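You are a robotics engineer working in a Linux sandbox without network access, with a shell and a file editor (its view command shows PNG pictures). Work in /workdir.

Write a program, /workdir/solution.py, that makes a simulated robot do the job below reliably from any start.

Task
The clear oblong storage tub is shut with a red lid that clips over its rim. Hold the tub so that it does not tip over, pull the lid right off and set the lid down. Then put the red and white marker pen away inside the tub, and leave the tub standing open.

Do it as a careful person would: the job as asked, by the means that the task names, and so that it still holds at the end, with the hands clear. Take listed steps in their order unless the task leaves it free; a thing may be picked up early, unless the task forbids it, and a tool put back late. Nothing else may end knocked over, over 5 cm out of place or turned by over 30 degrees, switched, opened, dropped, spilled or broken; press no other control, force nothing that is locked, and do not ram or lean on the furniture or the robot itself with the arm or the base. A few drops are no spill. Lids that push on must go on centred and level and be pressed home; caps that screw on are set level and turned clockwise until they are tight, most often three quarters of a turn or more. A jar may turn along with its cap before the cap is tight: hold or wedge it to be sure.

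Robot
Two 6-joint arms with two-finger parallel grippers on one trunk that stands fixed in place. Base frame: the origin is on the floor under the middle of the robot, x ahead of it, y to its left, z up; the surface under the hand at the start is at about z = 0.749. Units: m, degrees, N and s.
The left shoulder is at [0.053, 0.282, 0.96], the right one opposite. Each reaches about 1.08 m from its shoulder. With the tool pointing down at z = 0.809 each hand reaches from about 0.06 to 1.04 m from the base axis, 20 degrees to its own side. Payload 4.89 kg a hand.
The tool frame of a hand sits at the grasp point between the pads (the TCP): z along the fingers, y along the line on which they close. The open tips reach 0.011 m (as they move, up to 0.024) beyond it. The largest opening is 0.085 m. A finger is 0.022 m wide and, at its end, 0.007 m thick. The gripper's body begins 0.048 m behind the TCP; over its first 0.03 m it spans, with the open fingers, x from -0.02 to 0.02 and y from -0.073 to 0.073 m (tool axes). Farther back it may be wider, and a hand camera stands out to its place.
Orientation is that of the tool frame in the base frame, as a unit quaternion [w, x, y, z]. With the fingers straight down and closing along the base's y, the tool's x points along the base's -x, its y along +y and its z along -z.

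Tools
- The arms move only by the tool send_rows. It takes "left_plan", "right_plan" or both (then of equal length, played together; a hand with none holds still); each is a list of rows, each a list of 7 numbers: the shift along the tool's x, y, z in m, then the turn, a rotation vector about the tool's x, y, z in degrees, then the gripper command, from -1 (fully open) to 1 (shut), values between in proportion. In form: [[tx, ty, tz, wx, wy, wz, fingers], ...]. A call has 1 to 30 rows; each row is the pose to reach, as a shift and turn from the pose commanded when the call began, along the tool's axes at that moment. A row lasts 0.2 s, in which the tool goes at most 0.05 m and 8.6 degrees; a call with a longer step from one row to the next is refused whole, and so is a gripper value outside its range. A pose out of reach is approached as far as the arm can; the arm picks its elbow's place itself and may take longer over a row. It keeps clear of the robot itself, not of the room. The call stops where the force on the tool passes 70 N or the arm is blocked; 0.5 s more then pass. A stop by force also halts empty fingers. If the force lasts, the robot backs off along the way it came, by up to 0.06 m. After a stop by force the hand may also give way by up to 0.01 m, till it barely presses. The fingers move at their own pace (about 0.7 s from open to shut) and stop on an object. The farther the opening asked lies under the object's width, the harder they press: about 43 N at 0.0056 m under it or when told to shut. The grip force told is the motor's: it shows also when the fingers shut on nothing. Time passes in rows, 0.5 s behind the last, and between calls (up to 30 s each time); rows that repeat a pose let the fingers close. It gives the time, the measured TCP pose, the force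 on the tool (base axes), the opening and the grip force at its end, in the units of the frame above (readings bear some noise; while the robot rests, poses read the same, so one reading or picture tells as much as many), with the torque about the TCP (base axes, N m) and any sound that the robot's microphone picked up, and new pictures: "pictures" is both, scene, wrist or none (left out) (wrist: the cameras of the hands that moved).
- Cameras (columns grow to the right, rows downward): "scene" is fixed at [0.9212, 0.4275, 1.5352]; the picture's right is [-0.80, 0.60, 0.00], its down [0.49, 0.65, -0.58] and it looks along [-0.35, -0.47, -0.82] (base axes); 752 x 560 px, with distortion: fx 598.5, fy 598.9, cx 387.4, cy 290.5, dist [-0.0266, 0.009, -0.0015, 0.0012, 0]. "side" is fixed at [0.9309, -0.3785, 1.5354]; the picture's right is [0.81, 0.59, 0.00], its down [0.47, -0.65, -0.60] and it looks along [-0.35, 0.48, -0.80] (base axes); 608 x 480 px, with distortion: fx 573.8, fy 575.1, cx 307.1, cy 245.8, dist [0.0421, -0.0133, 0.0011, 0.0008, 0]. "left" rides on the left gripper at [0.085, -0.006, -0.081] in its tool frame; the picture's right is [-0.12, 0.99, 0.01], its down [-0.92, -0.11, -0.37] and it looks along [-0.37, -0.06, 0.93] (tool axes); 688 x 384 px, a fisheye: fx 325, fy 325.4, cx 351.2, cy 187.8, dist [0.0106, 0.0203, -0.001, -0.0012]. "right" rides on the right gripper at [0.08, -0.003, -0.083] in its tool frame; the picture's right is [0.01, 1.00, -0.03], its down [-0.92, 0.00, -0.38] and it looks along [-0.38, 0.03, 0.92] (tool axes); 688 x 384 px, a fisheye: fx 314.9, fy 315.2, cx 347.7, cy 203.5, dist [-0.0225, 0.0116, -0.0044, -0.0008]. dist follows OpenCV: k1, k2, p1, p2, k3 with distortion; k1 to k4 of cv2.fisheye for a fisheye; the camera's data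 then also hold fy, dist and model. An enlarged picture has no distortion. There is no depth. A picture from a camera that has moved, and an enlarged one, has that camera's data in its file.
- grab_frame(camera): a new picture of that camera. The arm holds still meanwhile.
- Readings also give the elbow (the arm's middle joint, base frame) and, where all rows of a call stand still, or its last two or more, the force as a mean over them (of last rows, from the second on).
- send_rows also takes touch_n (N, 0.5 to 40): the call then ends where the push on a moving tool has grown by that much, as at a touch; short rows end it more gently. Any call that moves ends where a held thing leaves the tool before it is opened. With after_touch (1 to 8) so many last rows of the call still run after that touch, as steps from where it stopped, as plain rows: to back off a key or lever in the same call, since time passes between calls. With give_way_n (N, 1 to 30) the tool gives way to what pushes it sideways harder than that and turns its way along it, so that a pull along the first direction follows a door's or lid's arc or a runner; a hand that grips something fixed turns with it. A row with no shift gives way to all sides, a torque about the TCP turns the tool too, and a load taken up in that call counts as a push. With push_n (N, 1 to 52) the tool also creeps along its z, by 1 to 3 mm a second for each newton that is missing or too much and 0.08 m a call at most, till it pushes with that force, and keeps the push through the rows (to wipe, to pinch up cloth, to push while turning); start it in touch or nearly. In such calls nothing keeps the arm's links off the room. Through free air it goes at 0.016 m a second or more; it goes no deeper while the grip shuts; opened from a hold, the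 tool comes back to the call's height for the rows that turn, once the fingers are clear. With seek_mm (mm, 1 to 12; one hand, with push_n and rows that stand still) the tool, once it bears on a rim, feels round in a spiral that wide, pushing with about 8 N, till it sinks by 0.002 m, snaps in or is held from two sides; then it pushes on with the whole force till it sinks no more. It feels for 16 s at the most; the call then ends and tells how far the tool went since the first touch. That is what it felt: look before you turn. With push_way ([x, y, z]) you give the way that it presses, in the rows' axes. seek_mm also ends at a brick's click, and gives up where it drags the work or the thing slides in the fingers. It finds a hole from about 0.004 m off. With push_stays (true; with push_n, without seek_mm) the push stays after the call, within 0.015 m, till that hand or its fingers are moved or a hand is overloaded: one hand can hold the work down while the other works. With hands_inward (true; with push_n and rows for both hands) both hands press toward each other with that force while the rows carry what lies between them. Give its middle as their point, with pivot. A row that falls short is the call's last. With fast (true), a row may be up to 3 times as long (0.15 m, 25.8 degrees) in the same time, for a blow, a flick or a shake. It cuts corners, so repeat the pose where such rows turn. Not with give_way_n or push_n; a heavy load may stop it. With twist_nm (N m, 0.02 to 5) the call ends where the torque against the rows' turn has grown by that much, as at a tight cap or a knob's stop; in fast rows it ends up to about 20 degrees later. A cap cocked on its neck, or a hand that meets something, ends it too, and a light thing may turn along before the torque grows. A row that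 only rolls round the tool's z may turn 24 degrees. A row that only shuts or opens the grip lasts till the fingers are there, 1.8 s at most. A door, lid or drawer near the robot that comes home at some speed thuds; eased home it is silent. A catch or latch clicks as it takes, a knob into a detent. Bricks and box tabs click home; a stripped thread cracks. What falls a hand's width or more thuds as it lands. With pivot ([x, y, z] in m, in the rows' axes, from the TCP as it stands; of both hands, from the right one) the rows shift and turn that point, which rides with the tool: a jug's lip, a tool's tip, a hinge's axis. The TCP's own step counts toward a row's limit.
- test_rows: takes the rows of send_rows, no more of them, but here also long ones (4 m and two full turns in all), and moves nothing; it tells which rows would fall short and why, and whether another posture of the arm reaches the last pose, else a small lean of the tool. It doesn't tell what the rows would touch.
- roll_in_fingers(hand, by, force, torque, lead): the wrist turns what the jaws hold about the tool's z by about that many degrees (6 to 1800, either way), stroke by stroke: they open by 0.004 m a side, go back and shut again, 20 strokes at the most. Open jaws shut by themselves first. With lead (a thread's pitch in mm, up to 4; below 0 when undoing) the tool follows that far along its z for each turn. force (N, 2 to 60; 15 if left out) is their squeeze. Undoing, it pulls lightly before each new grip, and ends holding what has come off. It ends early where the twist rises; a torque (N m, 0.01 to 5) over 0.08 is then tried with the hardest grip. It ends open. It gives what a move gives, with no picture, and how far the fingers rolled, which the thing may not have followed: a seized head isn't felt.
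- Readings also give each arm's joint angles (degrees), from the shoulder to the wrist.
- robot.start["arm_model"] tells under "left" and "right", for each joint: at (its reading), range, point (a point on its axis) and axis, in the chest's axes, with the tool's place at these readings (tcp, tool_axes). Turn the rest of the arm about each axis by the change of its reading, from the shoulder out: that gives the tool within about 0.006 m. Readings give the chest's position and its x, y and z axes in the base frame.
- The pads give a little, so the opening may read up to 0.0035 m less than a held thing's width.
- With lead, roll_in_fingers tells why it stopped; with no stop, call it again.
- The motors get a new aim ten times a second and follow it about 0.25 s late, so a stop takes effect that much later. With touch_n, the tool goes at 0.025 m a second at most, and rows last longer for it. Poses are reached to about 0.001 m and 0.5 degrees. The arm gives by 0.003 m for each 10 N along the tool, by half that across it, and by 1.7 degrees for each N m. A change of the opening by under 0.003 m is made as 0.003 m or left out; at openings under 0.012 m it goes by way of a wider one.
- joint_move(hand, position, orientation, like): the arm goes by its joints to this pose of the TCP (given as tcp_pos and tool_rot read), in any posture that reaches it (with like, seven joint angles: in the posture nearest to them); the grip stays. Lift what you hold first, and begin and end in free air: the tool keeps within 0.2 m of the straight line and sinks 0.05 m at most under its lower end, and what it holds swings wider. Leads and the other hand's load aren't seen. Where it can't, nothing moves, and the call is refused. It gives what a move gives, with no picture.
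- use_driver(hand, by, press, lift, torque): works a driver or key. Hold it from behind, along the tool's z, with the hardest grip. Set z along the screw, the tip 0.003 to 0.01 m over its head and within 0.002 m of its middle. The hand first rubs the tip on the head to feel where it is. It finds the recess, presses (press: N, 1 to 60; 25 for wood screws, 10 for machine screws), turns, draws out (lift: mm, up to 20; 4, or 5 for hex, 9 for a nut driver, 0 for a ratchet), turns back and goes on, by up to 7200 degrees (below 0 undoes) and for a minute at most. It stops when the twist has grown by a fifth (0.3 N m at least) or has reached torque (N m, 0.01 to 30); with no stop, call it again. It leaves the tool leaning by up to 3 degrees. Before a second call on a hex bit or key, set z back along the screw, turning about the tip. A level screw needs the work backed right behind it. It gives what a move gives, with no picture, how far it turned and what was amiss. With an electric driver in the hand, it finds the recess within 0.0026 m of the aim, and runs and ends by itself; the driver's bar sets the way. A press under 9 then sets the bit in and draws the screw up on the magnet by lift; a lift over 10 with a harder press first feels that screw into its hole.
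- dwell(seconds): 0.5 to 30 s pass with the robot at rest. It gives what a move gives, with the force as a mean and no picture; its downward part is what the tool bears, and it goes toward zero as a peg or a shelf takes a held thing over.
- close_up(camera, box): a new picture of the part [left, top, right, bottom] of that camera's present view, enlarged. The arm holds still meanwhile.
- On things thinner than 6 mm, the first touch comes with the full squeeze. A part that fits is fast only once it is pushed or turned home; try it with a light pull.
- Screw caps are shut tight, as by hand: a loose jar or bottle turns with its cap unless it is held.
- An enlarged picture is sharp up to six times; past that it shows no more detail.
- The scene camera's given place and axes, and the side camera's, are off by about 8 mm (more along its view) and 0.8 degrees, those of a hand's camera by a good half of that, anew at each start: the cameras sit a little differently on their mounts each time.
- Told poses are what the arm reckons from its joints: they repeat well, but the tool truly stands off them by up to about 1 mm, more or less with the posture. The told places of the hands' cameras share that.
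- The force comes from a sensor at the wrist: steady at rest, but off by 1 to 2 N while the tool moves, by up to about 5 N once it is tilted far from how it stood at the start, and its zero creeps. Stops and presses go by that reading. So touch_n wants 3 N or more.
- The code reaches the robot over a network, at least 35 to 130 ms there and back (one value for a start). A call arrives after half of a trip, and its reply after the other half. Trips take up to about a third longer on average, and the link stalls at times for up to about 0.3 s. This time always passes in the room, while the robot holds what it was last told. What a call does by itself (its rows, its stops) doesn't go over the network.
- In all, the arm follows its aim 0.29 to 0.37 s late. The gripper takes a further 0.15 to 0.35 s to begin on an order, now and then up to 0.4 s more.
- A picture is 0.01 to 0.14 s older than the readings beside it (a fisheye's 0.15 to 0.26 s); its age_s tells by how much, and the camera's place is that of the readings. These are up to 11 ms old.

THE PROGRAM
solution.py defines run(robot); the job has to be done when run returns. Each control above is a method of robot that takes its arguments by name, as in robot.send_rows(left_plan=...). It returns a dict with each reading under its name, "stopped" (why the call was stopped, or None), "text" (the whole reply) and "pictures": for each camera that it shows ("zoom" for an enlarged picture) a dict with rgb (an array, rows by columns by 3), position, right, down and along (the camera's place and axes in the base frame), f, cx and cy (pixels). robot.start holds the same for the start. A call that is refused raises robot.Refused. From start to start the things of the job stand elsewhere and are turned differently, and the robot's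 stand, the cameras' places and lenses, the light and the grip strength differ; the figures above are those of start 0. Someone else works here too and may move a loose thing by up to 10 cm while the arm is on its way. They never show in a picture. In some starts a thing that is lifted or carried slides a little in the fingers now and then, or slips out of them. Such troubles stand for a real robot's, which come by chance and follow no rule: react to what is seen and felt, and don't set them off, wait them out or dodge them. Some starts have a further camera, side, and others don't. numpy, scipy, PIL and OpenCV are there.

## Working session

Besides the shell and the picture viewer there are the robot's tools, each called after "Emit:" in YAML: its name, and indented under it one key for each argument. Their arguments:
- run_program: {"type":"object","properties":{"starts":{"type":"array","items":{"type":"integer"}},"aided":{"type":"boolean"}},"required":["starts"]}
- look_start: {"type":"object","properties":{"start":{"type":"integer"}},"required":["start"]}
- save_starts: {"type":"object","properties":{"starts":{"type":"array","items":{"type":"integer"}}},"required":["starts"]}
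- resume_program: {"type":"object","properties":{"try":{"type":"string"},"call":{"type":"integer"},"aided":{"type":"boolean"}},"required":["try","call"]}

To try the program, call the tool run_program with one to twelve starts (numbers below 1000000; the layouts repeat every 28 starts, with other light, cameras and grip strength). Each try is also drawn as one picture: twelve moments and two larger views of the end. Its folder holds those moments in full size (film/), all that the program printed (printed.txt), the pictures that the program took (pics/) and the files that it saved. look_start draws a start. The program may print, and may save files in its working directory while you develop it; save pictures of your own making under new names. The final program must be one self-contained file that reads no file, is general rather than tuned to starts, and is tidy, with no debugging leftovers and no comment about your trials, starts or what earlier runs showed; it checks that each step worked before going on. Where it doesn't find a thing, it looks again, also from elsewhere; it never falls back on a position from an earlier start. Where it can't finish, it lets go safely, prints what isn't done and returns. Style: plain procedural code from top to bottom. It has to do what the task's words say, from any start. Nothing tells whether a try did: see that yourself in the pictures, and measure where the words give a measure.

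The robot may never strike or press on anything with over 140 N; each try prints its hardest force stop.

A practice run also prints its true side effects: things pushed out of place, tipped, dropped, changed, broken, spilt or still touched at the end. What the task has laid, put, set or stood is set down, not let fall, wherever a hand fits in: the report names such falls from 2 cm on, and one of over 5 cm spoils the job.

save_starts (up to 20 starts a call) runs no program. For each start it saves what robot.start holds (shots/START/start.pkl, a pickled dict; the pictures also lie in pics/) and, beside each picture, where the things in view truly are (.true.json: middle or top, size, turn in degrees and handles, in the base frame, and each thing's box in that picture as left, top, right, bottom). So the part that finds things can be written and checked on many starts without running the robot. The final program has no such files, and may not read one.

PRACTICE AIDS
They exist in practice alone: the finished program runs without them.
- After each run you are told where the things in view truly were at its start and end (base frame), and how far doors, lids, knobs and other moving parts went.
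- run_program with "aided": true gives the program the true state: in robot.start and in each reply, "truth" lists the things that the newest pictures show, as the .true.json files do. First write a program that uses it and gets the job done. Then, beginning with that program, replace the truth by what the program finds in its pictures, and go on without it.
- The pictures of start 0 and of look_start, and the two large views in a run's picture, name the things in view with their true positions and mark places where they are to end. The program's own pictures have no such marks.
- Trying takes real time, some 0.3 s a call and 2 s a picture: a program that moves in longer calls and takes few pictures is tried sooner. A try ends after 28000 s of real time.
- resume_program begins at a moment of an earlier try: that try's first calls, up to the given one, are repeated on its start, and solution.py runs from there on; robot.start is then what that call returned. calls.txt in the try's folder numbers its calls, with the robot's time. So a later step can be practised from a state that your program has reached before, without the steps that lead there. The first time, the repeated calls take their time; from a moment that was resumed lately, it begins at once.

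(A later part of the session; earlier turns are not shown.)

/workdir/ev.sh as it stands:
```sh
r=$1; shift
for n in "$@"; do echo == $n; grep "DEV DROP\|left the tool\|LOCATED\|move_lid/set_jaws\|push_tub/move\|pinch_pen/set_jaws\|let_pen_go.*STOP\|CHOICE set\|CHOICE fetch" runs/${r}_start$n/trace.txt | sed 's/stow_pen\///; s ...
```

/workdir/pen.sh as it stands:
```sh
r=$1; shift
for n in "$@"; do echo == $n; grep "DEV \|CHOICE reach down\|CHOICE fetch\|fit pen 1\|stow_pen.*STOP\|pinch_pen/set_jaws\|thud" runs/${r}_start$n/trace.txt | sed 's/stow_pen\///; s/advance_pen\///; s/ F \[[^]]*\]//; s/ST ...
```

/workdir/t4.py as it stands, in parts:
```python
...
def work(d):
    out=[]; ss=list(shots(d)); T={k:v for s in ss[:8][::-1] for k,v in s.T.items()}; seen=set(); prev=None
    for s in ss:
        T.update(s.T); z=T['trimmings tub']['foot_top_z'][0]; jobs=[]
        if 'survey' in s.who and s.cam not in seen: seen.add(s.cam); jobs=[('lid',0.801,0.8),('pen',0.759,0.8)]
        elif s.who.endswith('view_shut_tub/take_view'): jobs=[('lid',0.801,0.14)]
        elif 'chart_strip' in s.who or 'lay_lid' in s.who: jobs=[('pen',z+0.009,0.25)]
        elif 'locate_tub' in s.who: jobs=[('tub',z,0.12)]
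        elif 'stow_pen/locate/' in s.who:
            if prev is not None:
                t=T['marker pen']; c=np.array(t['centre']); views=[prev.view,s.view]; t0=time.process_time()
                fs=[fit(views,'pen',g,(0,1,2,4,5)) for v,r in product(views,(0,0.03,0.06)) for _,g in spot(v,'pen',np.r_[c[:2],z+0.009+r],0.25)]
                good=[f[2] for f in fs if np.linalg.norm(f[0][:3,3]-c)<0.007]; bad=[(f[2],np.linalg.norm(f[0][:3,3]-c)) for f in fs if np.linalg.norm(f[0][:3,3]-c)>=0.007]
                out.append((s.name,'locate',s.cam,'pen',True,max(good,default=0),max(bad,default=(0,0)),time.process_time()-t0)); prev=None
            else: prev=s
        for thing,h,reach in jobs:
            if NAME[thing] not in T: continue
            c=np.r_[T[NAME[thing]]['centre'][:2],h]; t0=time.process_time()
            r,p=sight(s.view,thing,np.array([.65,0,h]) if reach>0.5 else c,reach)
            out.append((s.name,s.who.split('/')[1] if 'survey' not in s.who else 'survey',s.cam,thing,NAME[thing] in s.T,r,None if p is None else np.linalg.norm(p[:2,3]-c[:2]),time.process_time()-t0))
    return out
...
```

Emit:
run_program:
  starts: [19,42,43,44,46,48,49]
  aided: true

```text
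start 19: the program ran to its end; ended at 164 s after 86 calls; force stops 0; side effects: none; picture: runs/036_start19/film.png
truly, at the start (base frame, m): trimmings tub middle [0.874, 0.037, 0.77], turned -52.0 degrees; marker pen middle [0.761, -0.053, 0.749], turned 148.0 degrees; small spray bottle trigger middle [0.721, -0.278, 0.92], turned to -0.0 degrees (shut 0.0, open 20.0); small spray bottle middle [0.732, -0.306, 0.852], turned -70.0 degrees; hand vacuum power button middle [0.513, -0.57, 0.892], slid to -0.0 (shut 0.0, open 0.002); hand vacuum middle [0.569, -0.512, 0.816], turned -134.0 degrees; lid middle [0.874, 0.037, 0.799], turned -52.0 degrees; box lid middle [0.87, -0.249, 0.836], turned -110.0 degrees; gift box middle [0.87, -0.249, 0.788], turned -110.0 degrees; kitchen scale tare button middle [0.751, -0.523, 0.759], slid to -0.0 (shut 0.0, open 0.002)
truly, at the end (base frame, m): trimmings tub middle [0.876, 0.037, 0.77], turned -52.0 degrees; marker pen middle [0.876, 0.037, 0.753], turned 129.0 degrees; hand vacuum power button middle [0.513, -0.57, 0.892], slid to -0.0 (shut 0.0, open 0.002); hand vacuum middle [0.569, -0.512, 0.816], turned -134.0 degrees; small spray bottle trigger middle [0.721, -0.278, 0.92], turned to -0.0 degrees (shut 0.0, open 20.0)
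truly, parts that move: small spray bottle trigger turns from 0 (shut) to 20 (open) degrees: -0 at the start, -0 to -0 on the way, -0 at the end; hand vacuum power button slides from 0 (shut) to 2 (open) mm: -0 at the start, -0 to -0 on the way, -0 at the end; kitchen scale tare button slides from 0 (shut) to 2 (open) mm: -0 at the start, -0 to -0 on the way, -0 at the end; top pedestal drawer slides from 0 (shut) to 455 (open) mm: 0 at the start, 0 to 0 on the way, 0 at the end
The lid lies on the table, and the pen is inside the open tub.

start 42: the program ran to its end; ended at 174 s after 85 calls; force stops 0; side effects: none; picture: runs/036_start42/film.png
truly, at the start (base frame, m): trimmings tub middle [0.899, 0.099, 0.779], turned -38.0 degrees; marker pen middle [0.606, -0.271, 0.758], turned -173.0 degrees; small spray bottle trigger middle [0.838, -0.262, 0.929], turned to -0.0 degrees (shut 0.0, open 20.0); hand vacuum power button middle [0.56, -0.518, 0.901], slid to -0.0 (shut 0.0, open 0.002); small spray bottle middle [0.844, -0.291, 0.861], turned -77.0 degrees; hand vacuum middle [0.631, -0.48, 0.825], turned -152.0 degrees; box lid middle [0.927, -0.178, 0.843], turned -114.0 degrees; kitchen scale tare button middle [0.834, -0.48, 0.768], slid to -0.0 (shut 0.0, open 0.002); lid middle [0.899, 0.099, 0.808], turned -38.0 degrees; gift box middle [0.927, -0.178, 0.796], turned -114.0 degrees
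truly, at the end (base frame, m): trimmings tub middle [0.897, 0.098, 0.779], turned -38.0 degrees; marker pen middle [0.898, 0.099, 0.762], turned 142.0 degrees; hand vacuum power button middle [0.56, -0.518, 0.901], slid to -0.0 (shut 0.0, open 0.002); lid middle [0.468, -0.347, 0.762], turned -133.0 degrees; hand vacuum middle [0.631, -0.48, 0.825], turned -152.0 degrees
truly, parts that move: small spray bottle trigger turns from 0 (shut) to 20 (open) degrees: -0 at the start, -0 to -0 on the way, -0 at the end; hand vacuum power button slides from 0 (shut) to 2 (open) mm: -0 at the start, -0 to -0 on the way, -0 at the end; kitchen scale tare button slides from 0 (shut) to 2 (open) mm: -0 at the start, -0 to -0 on the way, -0 at the end; top pedestal drawer slides from 0 (shut) to 455 (open) mm: 0 at the start, 0 to 0 on the way, 0 at the end; ink pad lid turns from 0 (shut) to 178 (open) degrees: -0 at the start, -0 to -0 on the way, -0 at the end
The lid lies on the table, and the pen is inside the open tub.

start 43: the program ran to its end; ended at 168 s after 84 calls; force stops 0; side effects: none; picture: runs/036_start43/film.png
truly, at the start (base frame, m): trimmings tub middle [0.853, 0.128, 0.786], turned -32.0 degrees; marker pen middle [0.75, 0.029, 0.765], turned 21.0 degrees; small spray bottle trigger middle [0.786, -0.25, 0.936], turned to -0.0 degrees (shut 0.0, open 20.0); small spray bottle middle [0.802, -0.276, 0.868], turned -60.0 degrees; lid middle [0.853, 0.128, 0.815], turned -32.0 degrees; box lid middle [0.887, -0.166, 0.852], turned -112.0 degrees; hand vacuum power button middle [0.511, -0.497, 0.908], slid to -0.0 (shut 0.0, open 0.002); gift box middle [0.887, -0.166, 0.804], turned -112.0 degrees
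truly, at the end (base frame, m): trimmings tub middle [0.853, 0.128, 0.786], turned -31.0 degrees; marker pen middle [0.855, 0.128, 0.769], turned 149.0 degrees; hand vacuum power button middle [0.511, -0.497, 0.908], slid to -0.0 (shut 0.0, open 0.002); hand vacuum middle [0.578, -0.453, 0.832], turned -147.0 degrees
truly, parts that move: small spray bottle trigger turns from 0 (shut) to 20 (open) degrees: -0 at the start, -0 to -0 on the way, -0 at the end; hand vacuum power button slides from 0 (shut) to 2 (open) mm: -0 at the start, -0 to -0 on the way, -0 at the end; kitchen scale tare button slides from 0 (shut) to 2 (open) mm: -0 at the start, -0 to -0 on the way, -0 at the end
The lid lies on the table, and the pen is inside the open tub.

start 44: the program ran to its end; ended at 197 s after 99 calls; force stops 0; side effects: none; picture: runs/036_start44/film.png
truly, at the start (base frame, m): trimmings tub middle [0.874, 0.176, 0.784], turned -32.0 degrees; marker pen middle [0.794, 0.018, 0.762], turned 65.0 degrees; small spray bottle trigger middle [0.761, -0.182, 0.934], turned to -0.0 degrees (shut 0.0, open 20.0); hand vacuum power button middle [0.575, -0.433, 0.905], slid to -0.0 (shut 0.0, open 0.002); small spray bottle middle [0.79, -0.191, 0.866], turned -18.0 degrees; hand vacuum middle [0.645, -0.393, 0.829], turned -151.0 degrees; box lid middle [0.913, -0.092, 0.843], turned -169.0 degrees
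truly, at the end (base frame, m): trimmings tub middle [0.874, 0.175, 0.784], turned -32.0 degrees; marker pen middle [0.872, 0.175, 0.767], turned -32.0 degrees; hand vacuum power button middle [0.575, -0.433, 0.905], slid to -0.0 (shut 0.0, open 0.002); hand vacuum middle [0.645, -0.393, 0.829], turned -151.0 degrees
truly, parts that move: small spray bottle trigger turns from 0 (shut) to 20 (open) degrees: -0 at the start, -0 to -0 on the way, -0 at the end; hand vacuum power button slides from 0 (shut) to 2 (open) mm: -0 at the start, -0 to -0 on the way, -0 at the end; kitchen scale tare button slides from 0 (shut) to 2 (open) mm: -0 at the start, -0 to -0 on the way, -0 at the end; ink pad lid turns from 0 (shut) to 178 (open) degrees: -0 at the start, -0 to -0 on the way, -0 at the end; glue gun power key slides from 0 (shut) to 2 (open) mm: -0 at the start, -0 to -0 on the way, -0 at the end
The lid lies on the table, and the pen is inside the open tub.

start 46: the program ran to its end; ended at 198 s after 101 calls; force stops 0; side effects: none; picture: runs/036_start46/film.png
truly, at the start (base frame, m): trimmings tub middle [0.854, 0.123, 0.79], turned -34.0 degrees; marker pen middle [0.546, -0.183, 0.769], turned -173.0 degrees; small spray bottle trigger middle [0.735, -0.286, 0.94], turned to -0.0 degrees (shut 0.0, open 20.0); small spray bottle middle [0.757, -0.308, 0.872], turned -45.0 degrees; lid middle [0.854, 0.123, 0.819], turned -34.0 degrees; box lid middle [0.886, -0.233, 0.857], turned -143.0 degrees; hand vacuum power button middle [0.545, -0.551, 0.912], slid to -0.0 (shut 0.0, open 0.002)
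truly, at the end (base frame, m): trimmings tub middle [0.853, 0.122, 0.79], turned -34.0 degrees; marker pen middle [0.853, 0.123, 0.773], turned 146.0 degrees; hand vacuum power button middle [0.545, -0.551, 0.912], slid to -0.0 (shut 0.0, open 0.002); hand vacuum middle [0.602, -0.495, 0.836], turned -135.0 degrees; small spray bottle trigger middle [0.735, -0.286, 0.94], turned to -0.0 degrees (shut 0.0, open 20.0)
truly, parts that move: small spray bottle trigger turns from 0 (shut) to 20 (open) degrees: -0 at the start, -0 to -0 on the way, -0 at the end; hand vacuum power button slides from 0 (shut) to 2 (open) mm: -0 at the start, -0 to -0 on the way, -0 at the end; top pedestal drawer slides from 0 (shut) to 455 (open) mm: 0 at the start, 0 to 0 on the way, 0 at the end; kitchen scale tare button slides from 0 (shut) to 2 (open) mm: -0 at the start, -0 to -0 on the way, -0 at the end; ink pad lid turns from 0 (shut) to 178 (open) degrees: -0 at the start, -0 to -0 on the way, -0 at the end
The lid lies on the table, and the pen is inside the open tub.

start 48: the program ran to its end; ended at 177 s after 84 calls; force stops 0; side effects: none; picture: runs/036_start48/film.png
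truly, at the start (base frame, m): trimmings tub middle [0.87, 0.08, 0.789], turned -66.0 degrees; marker pen middle [0.588, -0.135, 0.767], turned -69.0 degrees; small spray bottle trigger middle [0.746, -0.285, 0.939], turned to -0.0 degrees (shut 0.0, open 20.0); small spray bottle middle [0.761, -0.312, 0.871], turned -62.0 degrees; hand vacuum power button middle [0.52, -0.545, 0.91], slid to -0.0 (shut 0.0, open 0.002); box lid middle [0.871, -0.199, 0.851], turned -110.0 degrees; hand vacuum middle [0.581, -0.493, 0.834], turned -140.0 degrees; lid middle [0.87, 0.08, 0.818], turned -66.0 degrees; gift box middle [0.871, -0.199, 0.805], turned -110.0 degrees
truly, at the end (base frame, m): trimmings tub middle [0.87, 0.08, 0.789], turned -66.0 degrees; marker pen middle [0.871, 0.08, 0.772], turned 114.0 degrees; hand vacuum power button middle [0.52, -0.545, 0.91], slid to -0.0 (shut 0.0, open 0.002); hand vacuum middle [0.581, -0.493, 0.834], turned -140.0 degrees; lid middle [0.513, -0.306, 0.772], turned -140.0 degrees; small spray bottle trigger middle [0.746, -0.285, 0.939], turned to -0.0 degrees (shut 0.0, open 20.0)
truly, parts that move: small spray bottle trigger turns from 0 (shut) to 20 (open) degrees: -0 at the start, -0 to -0 on the way, -0 at the end; hand vacuum power button slides from 0 (shut) to 2 (open) mm: -0 at the start, -0 to -0 on the way, -0 at the end; top pedestal drawer slides from 0 (shut) to 455 (open) mm: 0 at the start, 0 to 0 on the way, 0 at the end; ink pad lid turns from 0 (shut) to 178 (open) degrees: -0 at the start, -0 to -0 on the way, -0 at the end; kitchen scale tare button slides from 0 (shut) to 2 (open) mm: -0 at the start, -0 to -0 on the way, -0 at the end
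The lid lies on the table, and the pen is inside the open tub.

start 49: the program ran to its end; ended at 351 s after 165 calls; force stops 0; side effects: none; picture: runs/036_start49/film.png
truly, at the start (base frame, m): trimmings tub middle [0.85, 0.185, 0.778], turned -54.0 degrees; marker pen middle [0.743, -0.159, 0.757], turned -146.0 degrees; small spray bottle trigger middle [0.783, -0.239, 0.928], turned to -0.0 degrees (shut 0.0, open 20.0); hand vacuum power button middle [0.606, -0.489, 0.9], slid to -0.0 (shut 0.0, open 0.002); small spray bottle middle [0.812, -0.25, 0.86], turned -20.0 degrees; hand vacuum middle [0.628, -0.411, 0.824], turned -106.0 degrees; lid middle [0.85, 0.185, 0.807], turned -54.0 degrees
truly, at the end (base frame, m): trimmings tub middle [0.849, 0.184, 0.778], turned -53.0 degrees; marker pen middle [0.854, 0.185, 0.762], turned 123.0 degrees; hand vacuum power button middle [0.606, -0.489, 0.9], slid to -0.0 (shut 0.0, open 0.002); hand vacuum middle [0.628, -0.411, 0.824], turned -106.0 degrees
truly, parts that move: small spray bottle trigger turns from 0 (shut) to 20 (open) degrees: -0 at the start, -0 to -0 on the way, -0 at the end; hand vacuum power button slides from 0 (shut) to 2 (open) mm: -0 at the start, -0 to -0 on the way, -0 at the end; top pedestal drawer slides from 0 (shut) to 455 (open) mm: 0 at the start, 0 to 0 on the way, 0 at the end; kitchen scale tare button slides from 0 (shut) to 2 (open) mm: -0 at the start, -0 to -0 on the way, -0 at the end
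The lid lies on the table, and the pen is inside the open tub.
```

```bash
cd /workdir && for n in 19 42 43 44 46 48 49; do echo == $n; grep "clamp_lid\|pull_lid_off/move\|lay_lid/move.*STOP" runs/036_start$n/trace.txt | sed 's/set_lid_down\///; s/pull_lid_off\///; s/ t [0-9.]* / /; s/STOP stopped in row \([0-9]*\) ([a-z]* hand): the force on the tool changed.*/TOUCH \1/' | cut -c1-120 | tail -n +2; done; sh pen.sh 036 49 44 46| grep -v "fit pen"; sh ev.sh 036 49 | grep -v pinch_pen
```

```text
== 19
32 clamp_lid/move r [0.8118, 0.0049, 0.8054] F [-0.7, -0.5, 0.5] w 0.0275 TOUCH 14
33 clamp_lid/set_jaws r [0.8109, 0.0042, 0.8065] F [-3.0, -1.8, 1.7] w 0.0204  
34 move r [0.8264, 0.0115, 0.8647] F [0.0, 0.2, -0.5] w 0.0204  ['heard: pop']
39 lay_lid/move r [0.6122, -0.1766, 0.7676] F [0.0, 0.1, 0.5] w 0.0204 TOUCH 20
== 42
31 clamp_lid/move r [0.8636, 0.0626, 0.8124] F [-2.0, -1.0, -0.8] w 0.0277 TOUCH 13
32 clamp_lid/set_jaws r [0.8628, 0.0617, 0.8156] F [-6.7, -3.5, 5.2] w 0.0204  
33 move r [0.8749, 0.074, 0.871] F [-1.2, -0.6, -1.5] w 0.0204  ['heard: pop']
37 lay_lid/move r [0.4264, -0.3064, 0.7771] F [-1.2, -0.7, 0.5] w 0.0204 TOUCH 18
== 43
31 clamp_lid/move r [0.8192, 0.0901, 0.8202] F [-2.0, -3.3, -1.5] w 0.0267 TOUCH 13
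32 clamp_lid/set_jaws r [0.8184, 0.0893, 0.8225] F [-4.1, -5.8, 1.9] w 0.0204  
33 move r [0.8304, 0.1013, 0.8789] F [-1.5, -2.4, -2.0] w 0.0204  ['heard: pop']
36 lay_lid/move r [0.6641, -0.1357, 0.7845] F [0.5, -0.2, -0.1] w 0.0204 TOUCH 18
== 44
31 clamp_lid/move r [0.8313, 0.148, 0.8188] F [-2.3, -0.8, -0.7] w 0.0267 TOUCH 11
32 clamp_lid/set_jaws r [0.8302, 0.1473, 0.8202] F [-5.2, -2.8, 2.3] w 0.0205  
33 move r [0.8441, 0.1561, 0.8776] F [-1.1, -0.1, -0.3] w 0.0205  ['heard: pop']
36 lay_lid/move r [0.6141, -0.0982, 0.7818] F [-1.2, -0.7, 1.4] w 0.0205 TOUCH 19
== 46
31 clamp_lid/move r [0.8185, 0.0865, 0.8241] F [-3.5, 1.2, -0.4] w 0.0273 TOUCH 13
32 clamp_lid/set_jaws r [0.8181, 0.0856, 0.8275] F [-4.6, -0.6, 5.2] w 0.0203  
33 move r [0.8297, 0.0978, 0.8834] F [-1.3, 1.3, -0.9] w 0.0203  ['heard: pop']
37 lay_lid/move r [0.7356, -0.0605, 0.7893] F [-1.4, 1.2, 0.3] w 0.0203 TOUCH 17
== 48
30 clamp_lid/move r [0.8229, 0.06, 0.8229] F [0.7, -3.8, -0.6] w 0.0277 TOUCH 13
31 clamp_lid/set_jaws r [0.822, 0.0595, 0.8256] F [-4.9, -4.2, 4.4] w 0.0205  
32 move r [0.8377, 0.0658, 0.8821] F [0.2, -1.1, -1.1] w 0.0205  ['heard: pop']
36 lay_lid/move r [0.4754, -0.2598, 0.7862] F [1.2, -3.0, -1.2] w 0.0205 TOUCH 18
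== 49
31 clamp_lid/move r [0.8056, 0.1581, 0.8134] F [-2.2, 0.0, 1.9] w 0.0272 TOUCH 10
32 clamp_lid/set_jaws r [0.8045, 0.1578, 0.8147] F [-5.0, -2.2, 3.7] w 0.0204  
33 move r [0.8194, 0.1652, 0.8727] F [-1.0, -0.2, 1.0] w 0.0204  ['heard: pop']
36 lay_lid/move r [0.541, -0.1203, 0.7769] F [-0.1, -0.7, 2.6] w 0.0204 TOUCH 18
== 49
     CHOICE  ['left', -1.0, 0.0, -15.0, 0.025] room 0.016 0.8s
     CHOICE  ['left', 1.0, 10.0, 0.0, 0.0] room 0.024 0.0s
86 pinch_pen/set_jaws l t 165.4 [0.763, -0.0658, 0.7745] w 0.0163  
90 put_pen_in/move l t 179.1 [0.8404, 0.1959, 0.8343] w 0.0163 TOUCH 11
93 put_pen_in/let_pen_go/move l t 194.9 [0.7631, -0.0659, 0.7743] w 0.0163 TOUCH 23
     CHOICE  ['left', 1.0, 10.0, 0.0, 0.0] room 0.024 0.0s
112 pinch_pen/set_jaws l t 229.7 [0.7637, -0.0653, 0.7748] w 0.0168  
117 put_pen_in/let_pen_go/move l t 249.3 [0.8488, 0.1868, 0.7885] w 0.0163 TOUCH 20
     CHOICE  ['left', 1.0, 0.0, 0.0, 0.0] room -0.013 0.7s
     CHOICE  ['left', 1.0, 0.0, 0.0, 0.0] room 0.099 0.0s
     CHOICE  ['left', 1.0, 0.0, 0.0, 0.0] room 0.081 0.0s
== 44
     CHOICE  ['left', 1.0, 0.0, -5.0, 0.0] room 0.021 0.0s
     CHOICE  ['left', -1.0, 0.0, 0.0, 0.0] room 0.033 0.0s
80 pinch_pen/set_jaws l t 156.5 [0.7311, 0.0548, 0.7778] w 0.0164  
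85 put_pen_in/let_pen_go/move l t 174.7 [0.8741, 0.1749, 0.7923] w 0.0164 TOUCH 20
== 46
     CHOICE  ['left', 1.0, 0.0, 0.0, 0.0] room 0.086 0.0s
66 pinch_pen/set_jaws l t 130.3 [0.5477, -0.1849, 0.7846] w 0.0164  
71 put_pen_in/let_pen_go/move l t 150.4 [0.8535, 0.1209, 0.7986] w 0.0164 TOUCH 20
== 49
     CHOICE set the lid down [0.42, 0.1, -75.0] room 0.023 0.8s
     pen [0.743, -0.159, 0.757] -146.0 tilt 0 z [0.748, 0.766]
     pen [0.765, -0.063, 0.758] -149.0 tilt 36 z [0.744, 0.771]
93 put_pen_in/let_pen_go/move l [0.7631, -0.0659, 0.7743] w 0.0163 TOUCH 23
     pen [0.766, -0.063, 0.758] -148.0 tilt 36 z [0.744, 0.771]
117 put_pen_in/let_pen_go/move l [0.8488, 0.1868, 0.7885] w 0.0163 TOUCH 20
     pen [0.852, 0.184, 0.762] 126.0 tilt 36 z [0.748, 0.775]
134 push_tub/move l [0.7679, 0.1411, 0.7973] w 0.0553  
135 push_tub/move l [0.7862, 0.1548, 0.7963] w 0.0553  
     pen [0.8, 0.145, 0.762] 126.0 tilt 36 z [0.748, 0.775]
151 push_tub/move l [0.8668, 0.2026, 0.7967] w 0.0553  
152 push_tub/move l [0.8482, 0.1888, 0.7967] w 0.0553  
     pen [0.854, 0.185, 0.762] 123.0 tilt 36 z [0.748, 0.775]
```

```bash
cd /workdir && grep -v "take_view\|view_from_above\|fit pen 2" runs/036_start49/trace.txt | grep -A200 "LOCATED pen" | sed 's/stow_pen\///; s/advance_pen\///; s/ t [0-9.]* / /; s/STOP stopped in row \([0-9]*\) ([a-z]* hand): the force on the tool changed.*/TOUCH \1/; s/tilt [0-9]* z.*//' | cut -c1-150 | sed -n '1,36p;52,72p'
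```

```text
     LOCATED pen [ 0.7436 -0.1597  0.7589] yaw -146.6 pitch 1.3 tilt 1 | true [0.743, -0.159, 0.757] -146.0 
     CHOICE reach down to a loose thing ['left', -1.0, 0.0, -15.0, 0.025] room 0.016 0.8s
65 pinch_pen/hover_over/swing_to l [0.6354, -0.0912, 0.8972] F [0.9, -0.4, 0.8] w 0.0852  
67 pinch_pen/hover_over/travel/move l [0.7159, -0.1619, 0.8074] F [0.3, -0.4, 0.6] w 0.0364  
     close [ 0.6626 -0.2131  0.7576] yaw -146.6 pitch 0.0 | true [0.765, -0.062, 0.758] -149.0 
     fit pen 1 [ 0.6352 -0.2369  0.7576] yaw -141.6 pitch 0.0 share 0.07  | true [0.765, -0.062, 0.758] -149.0 
69 rise_open/move l [0.6358, -0.091, 0.8991] F [0.3, -0.4, 0.5] w 0.0364  
70 rise_open/set_jaws l [0.6358, -0.091, 0.8989] F [0.5, -0.3, 0.2] w 0.0852  
     sight tub 0.57 [0.8423 0.1955 0.7486] yaw 126.0 pitch 0.0 | true [0.85, 0.185, 0.778] -54.0 
     LOCATED pen [ 0.7655 -0.064   0.7585] yaw -148.2 pitch -0.6 tilt 1 | true [0.765, -0.063, 0.758] -149.0 
     CHOICE reach down to a loose thing ['left', 1.0, 10.0, 0.0, 0.0] room 0.024 0.0s
80 pinch_pen/hover_over/swing_to l [0.7007, -0.0172, 0.894] F [0.1, 0.8, 0.8] w 0.0852  
82 pinch_pen/hover_over/travel/move l [0.758, -0.068, 0.8043] F [-0.3, 0.2, 0.5] w 0.0355  
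     close [ 0.7638 -0.065   0.7576] yaw -148.2 pitch 0.0 | true [0.765, -0.063, 0.758] -149.0 
     fit pen 1 [ 0.7648 -0.0641  0.7576] yaw -148.3 pitch 0.0 share 0.88  | true [0.765, -0.063, 0.758] -149.0 
84 pinch_pen/reach_down/move l [0.763, -0.0658, 0.7744] F [-0.1, 0.7, 0.4] w 0.0355  
     close [ 0.7648 -0.0641  0.7576] yaw -148.3 pitch 0.0 | true [0.765, -0.063, 0.758] -149.0 
     fit pen 1 [ 0.7648 -0.0641  0.7576] yaw -148.4 pitch 0.0 share 0.85  | true [0.765, -0.063, 0.758] -149.0 
86 pinch_pen/set_jaws l [0.763, -0.0658, 0.7745] F [-0.3, 0.5, 1.1] w 0.0163  
     CHOICE bring the pen to the tub [-1.0, 0.0] room 0.020 0.0s
87 put_pen_in/move l [0.7679, 0.0869, 0.8111] F [0.0, -0.2, 0.0] w 0.0163  
88 put_pen_in/move l [0.8413, 0.1967, 0.8585] F [0.2, 0.0, 0.3] w 0.0163  
     close [0.8431 0.195  0.8416] yaw 125.9 pitch 0.0 | true [0.844, 0.194, 0.842] 126.0 
     fit tub 1 [0.8426 0.1945 0.7486] yaw -54.3 pitch 0.0 share 0.42  | true [0.85, 0.185, 0.778] -54.0 
90 put_pen_in/move l [0.8404, 0.1959, 0.8343] F [0.5, -0.8, 1.1] w 0.0163 TOUCH 11
91 put_pen_in/move l [0.7034, -0.0129, 0.8114] F [0.5, 0.2, 0.8] w 0.0163  
92 put_pen_in/move l [0.7625, -0.0662, 0.8109] F [0.3, 1.0, 0.9] w 0.0163  
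93 put_pen_in/let_pen_go/move l [0.7631, -0.0659, 0.7743] F [0.3, 0.6, 1.4] w 0.0163 TOUCH 23
94 put_pen_in/let_pen_go/move l [0.7632, -0.0658, 0.7768] F [-0.3, 0.7, 0.9] w 0.0231  
95 rise_open/move l [0.7042, -0.0131, 0.8982] F [-0.1, 0.4, 0.9] w 0.0231  
96 rise_open/set_jaws l [0.7042, -0.0132, 0.8981] F [0.2, 0.4, 0.7] w 0.0848  
     sight tub 0.96 [0.8503 0.1849 0.7486] yaw 126.2 pitch 0.0 | true [0.85, 0.185, 0.778] -54.0 
     LOCATED pen [ 0.7662 -0.0636  0.759 ] yaw -148.2 pitch 0.5 tilt 0 | true [0.766, -0.063, 0.758] -148.0 
     CHOICE reach down to a loose thing ['left', 1.0, 10.0, 0.0, 0.0] room 0.024 0.0s
106 pinch_pen/hover_over/swing_to l [0.7014, -0.0171, 0.8945] F [-0.1, 1.2, 1.1] w 0.0848  
108 pinch_pen/hover_over/travel/move l [0.7594, -0.0675, 0.8043] F [-0.1, 0.9, 1.3] w 0.036  
120 rise_open/set_jaws l [0.8663, 0.171, 0.8985] F [-0.2, -0.1, 0.1] w 0.0852  
     sight tub 0.59 [0.8423 0.1959 0.7486] yaw 126.1 pitch 0.0 | true [0.85, 0.185, 0.778] -54.0 
     LOCATED pen [0.8515 0.1843 0.7626] yaw 126.3 pitch 0.4 tilt 0 | true [0.852, 0.184, 0.762] 126.0 
     CHOICE reach down to a loose thing ['left', 1.0, 0.0, 0.0, 0.0] room -0.013 0.7s
     CHOICE reach down to a loose thing ['left', 1.0, 0.0, 0.0, 0.0] room 0.099 0.0s
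130 push_tub/swing_to l [0.8681, 0.1728, 0.9168] F [-0.2, 0.3, 0.6] w 0.0852  
132 push_tub/reach_down/move l [0.8448, 0.1934, 0.8351] F [0.1, -0.1, 0.4] w 0.0553  
133 push_tub/reach_down/move l [0.842, 0.196, 0.7963] F [-0.2, -0.3, 0.8] w 0.0553  
134 push_tub/move l [0.7679, 0.1411, 0.7973] F [0.1, 0.0, 0.6] w 0.0553  
135 push_tub/move l [0.7862, 0.1548, 0.7963] F [0.0, 0.1, 0.5] w 0.0553  
136 push_tub/rise_open/move l [0.8229, 0.122, 0.8982] F [0.0, 0.2, 0.5] w 0.0553  
137 push_tub/rise_open/set_jaws l [0.8229, 0.1221, 0.8982] F [-0.1, 0.3, 0.6] w 0.0852  
     sight tub 0.68 [0.7931 0.1465 0.7486] yaw 127.4 pitch 0.0 | true [0.795, 0.144, 0.778] -54.0 
     LOCATED pen [0.8004 0.1451 0.762 ] yaw 126.1 pitch 0.4 tilt 0 | true [0.8, 0.145, 0.762] 126.0 
     CHOICE reach down to a loose thing ['left', 1.0, 0.0, 0.0, 0.0] room 0.081 0.0s
147 push_tub/swing_to l [0.8222, 0.1207, 0.9167] F [-0.2, 0.5, 0.3] w 0.0852  
149 push_tub/reach_down/move l [0.7961, 0.1438, 0.8348] F [0.3, 0.2, 0.7] w 0.0553  
150 push_tub/reach_down/move l [0.793, 0.1466, 0.7965] F [0.5, -0.1, 1.1] w 0.0553  
151 push_tub/move l [0.8668, 0.2026, 0.7967] F [-0.4, 0.3, 0.6] w 0.0553  
152 push_tub/move l [0.8482, 0.1888, 0.7967] F [0.0, 0.4, 0.3] w 0.0553  
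153 push_tub/rise_open/move l [0.8667, 0.1718, 0.8978] F [-0.4, 0.4, 0.2] w 0.0553  
```

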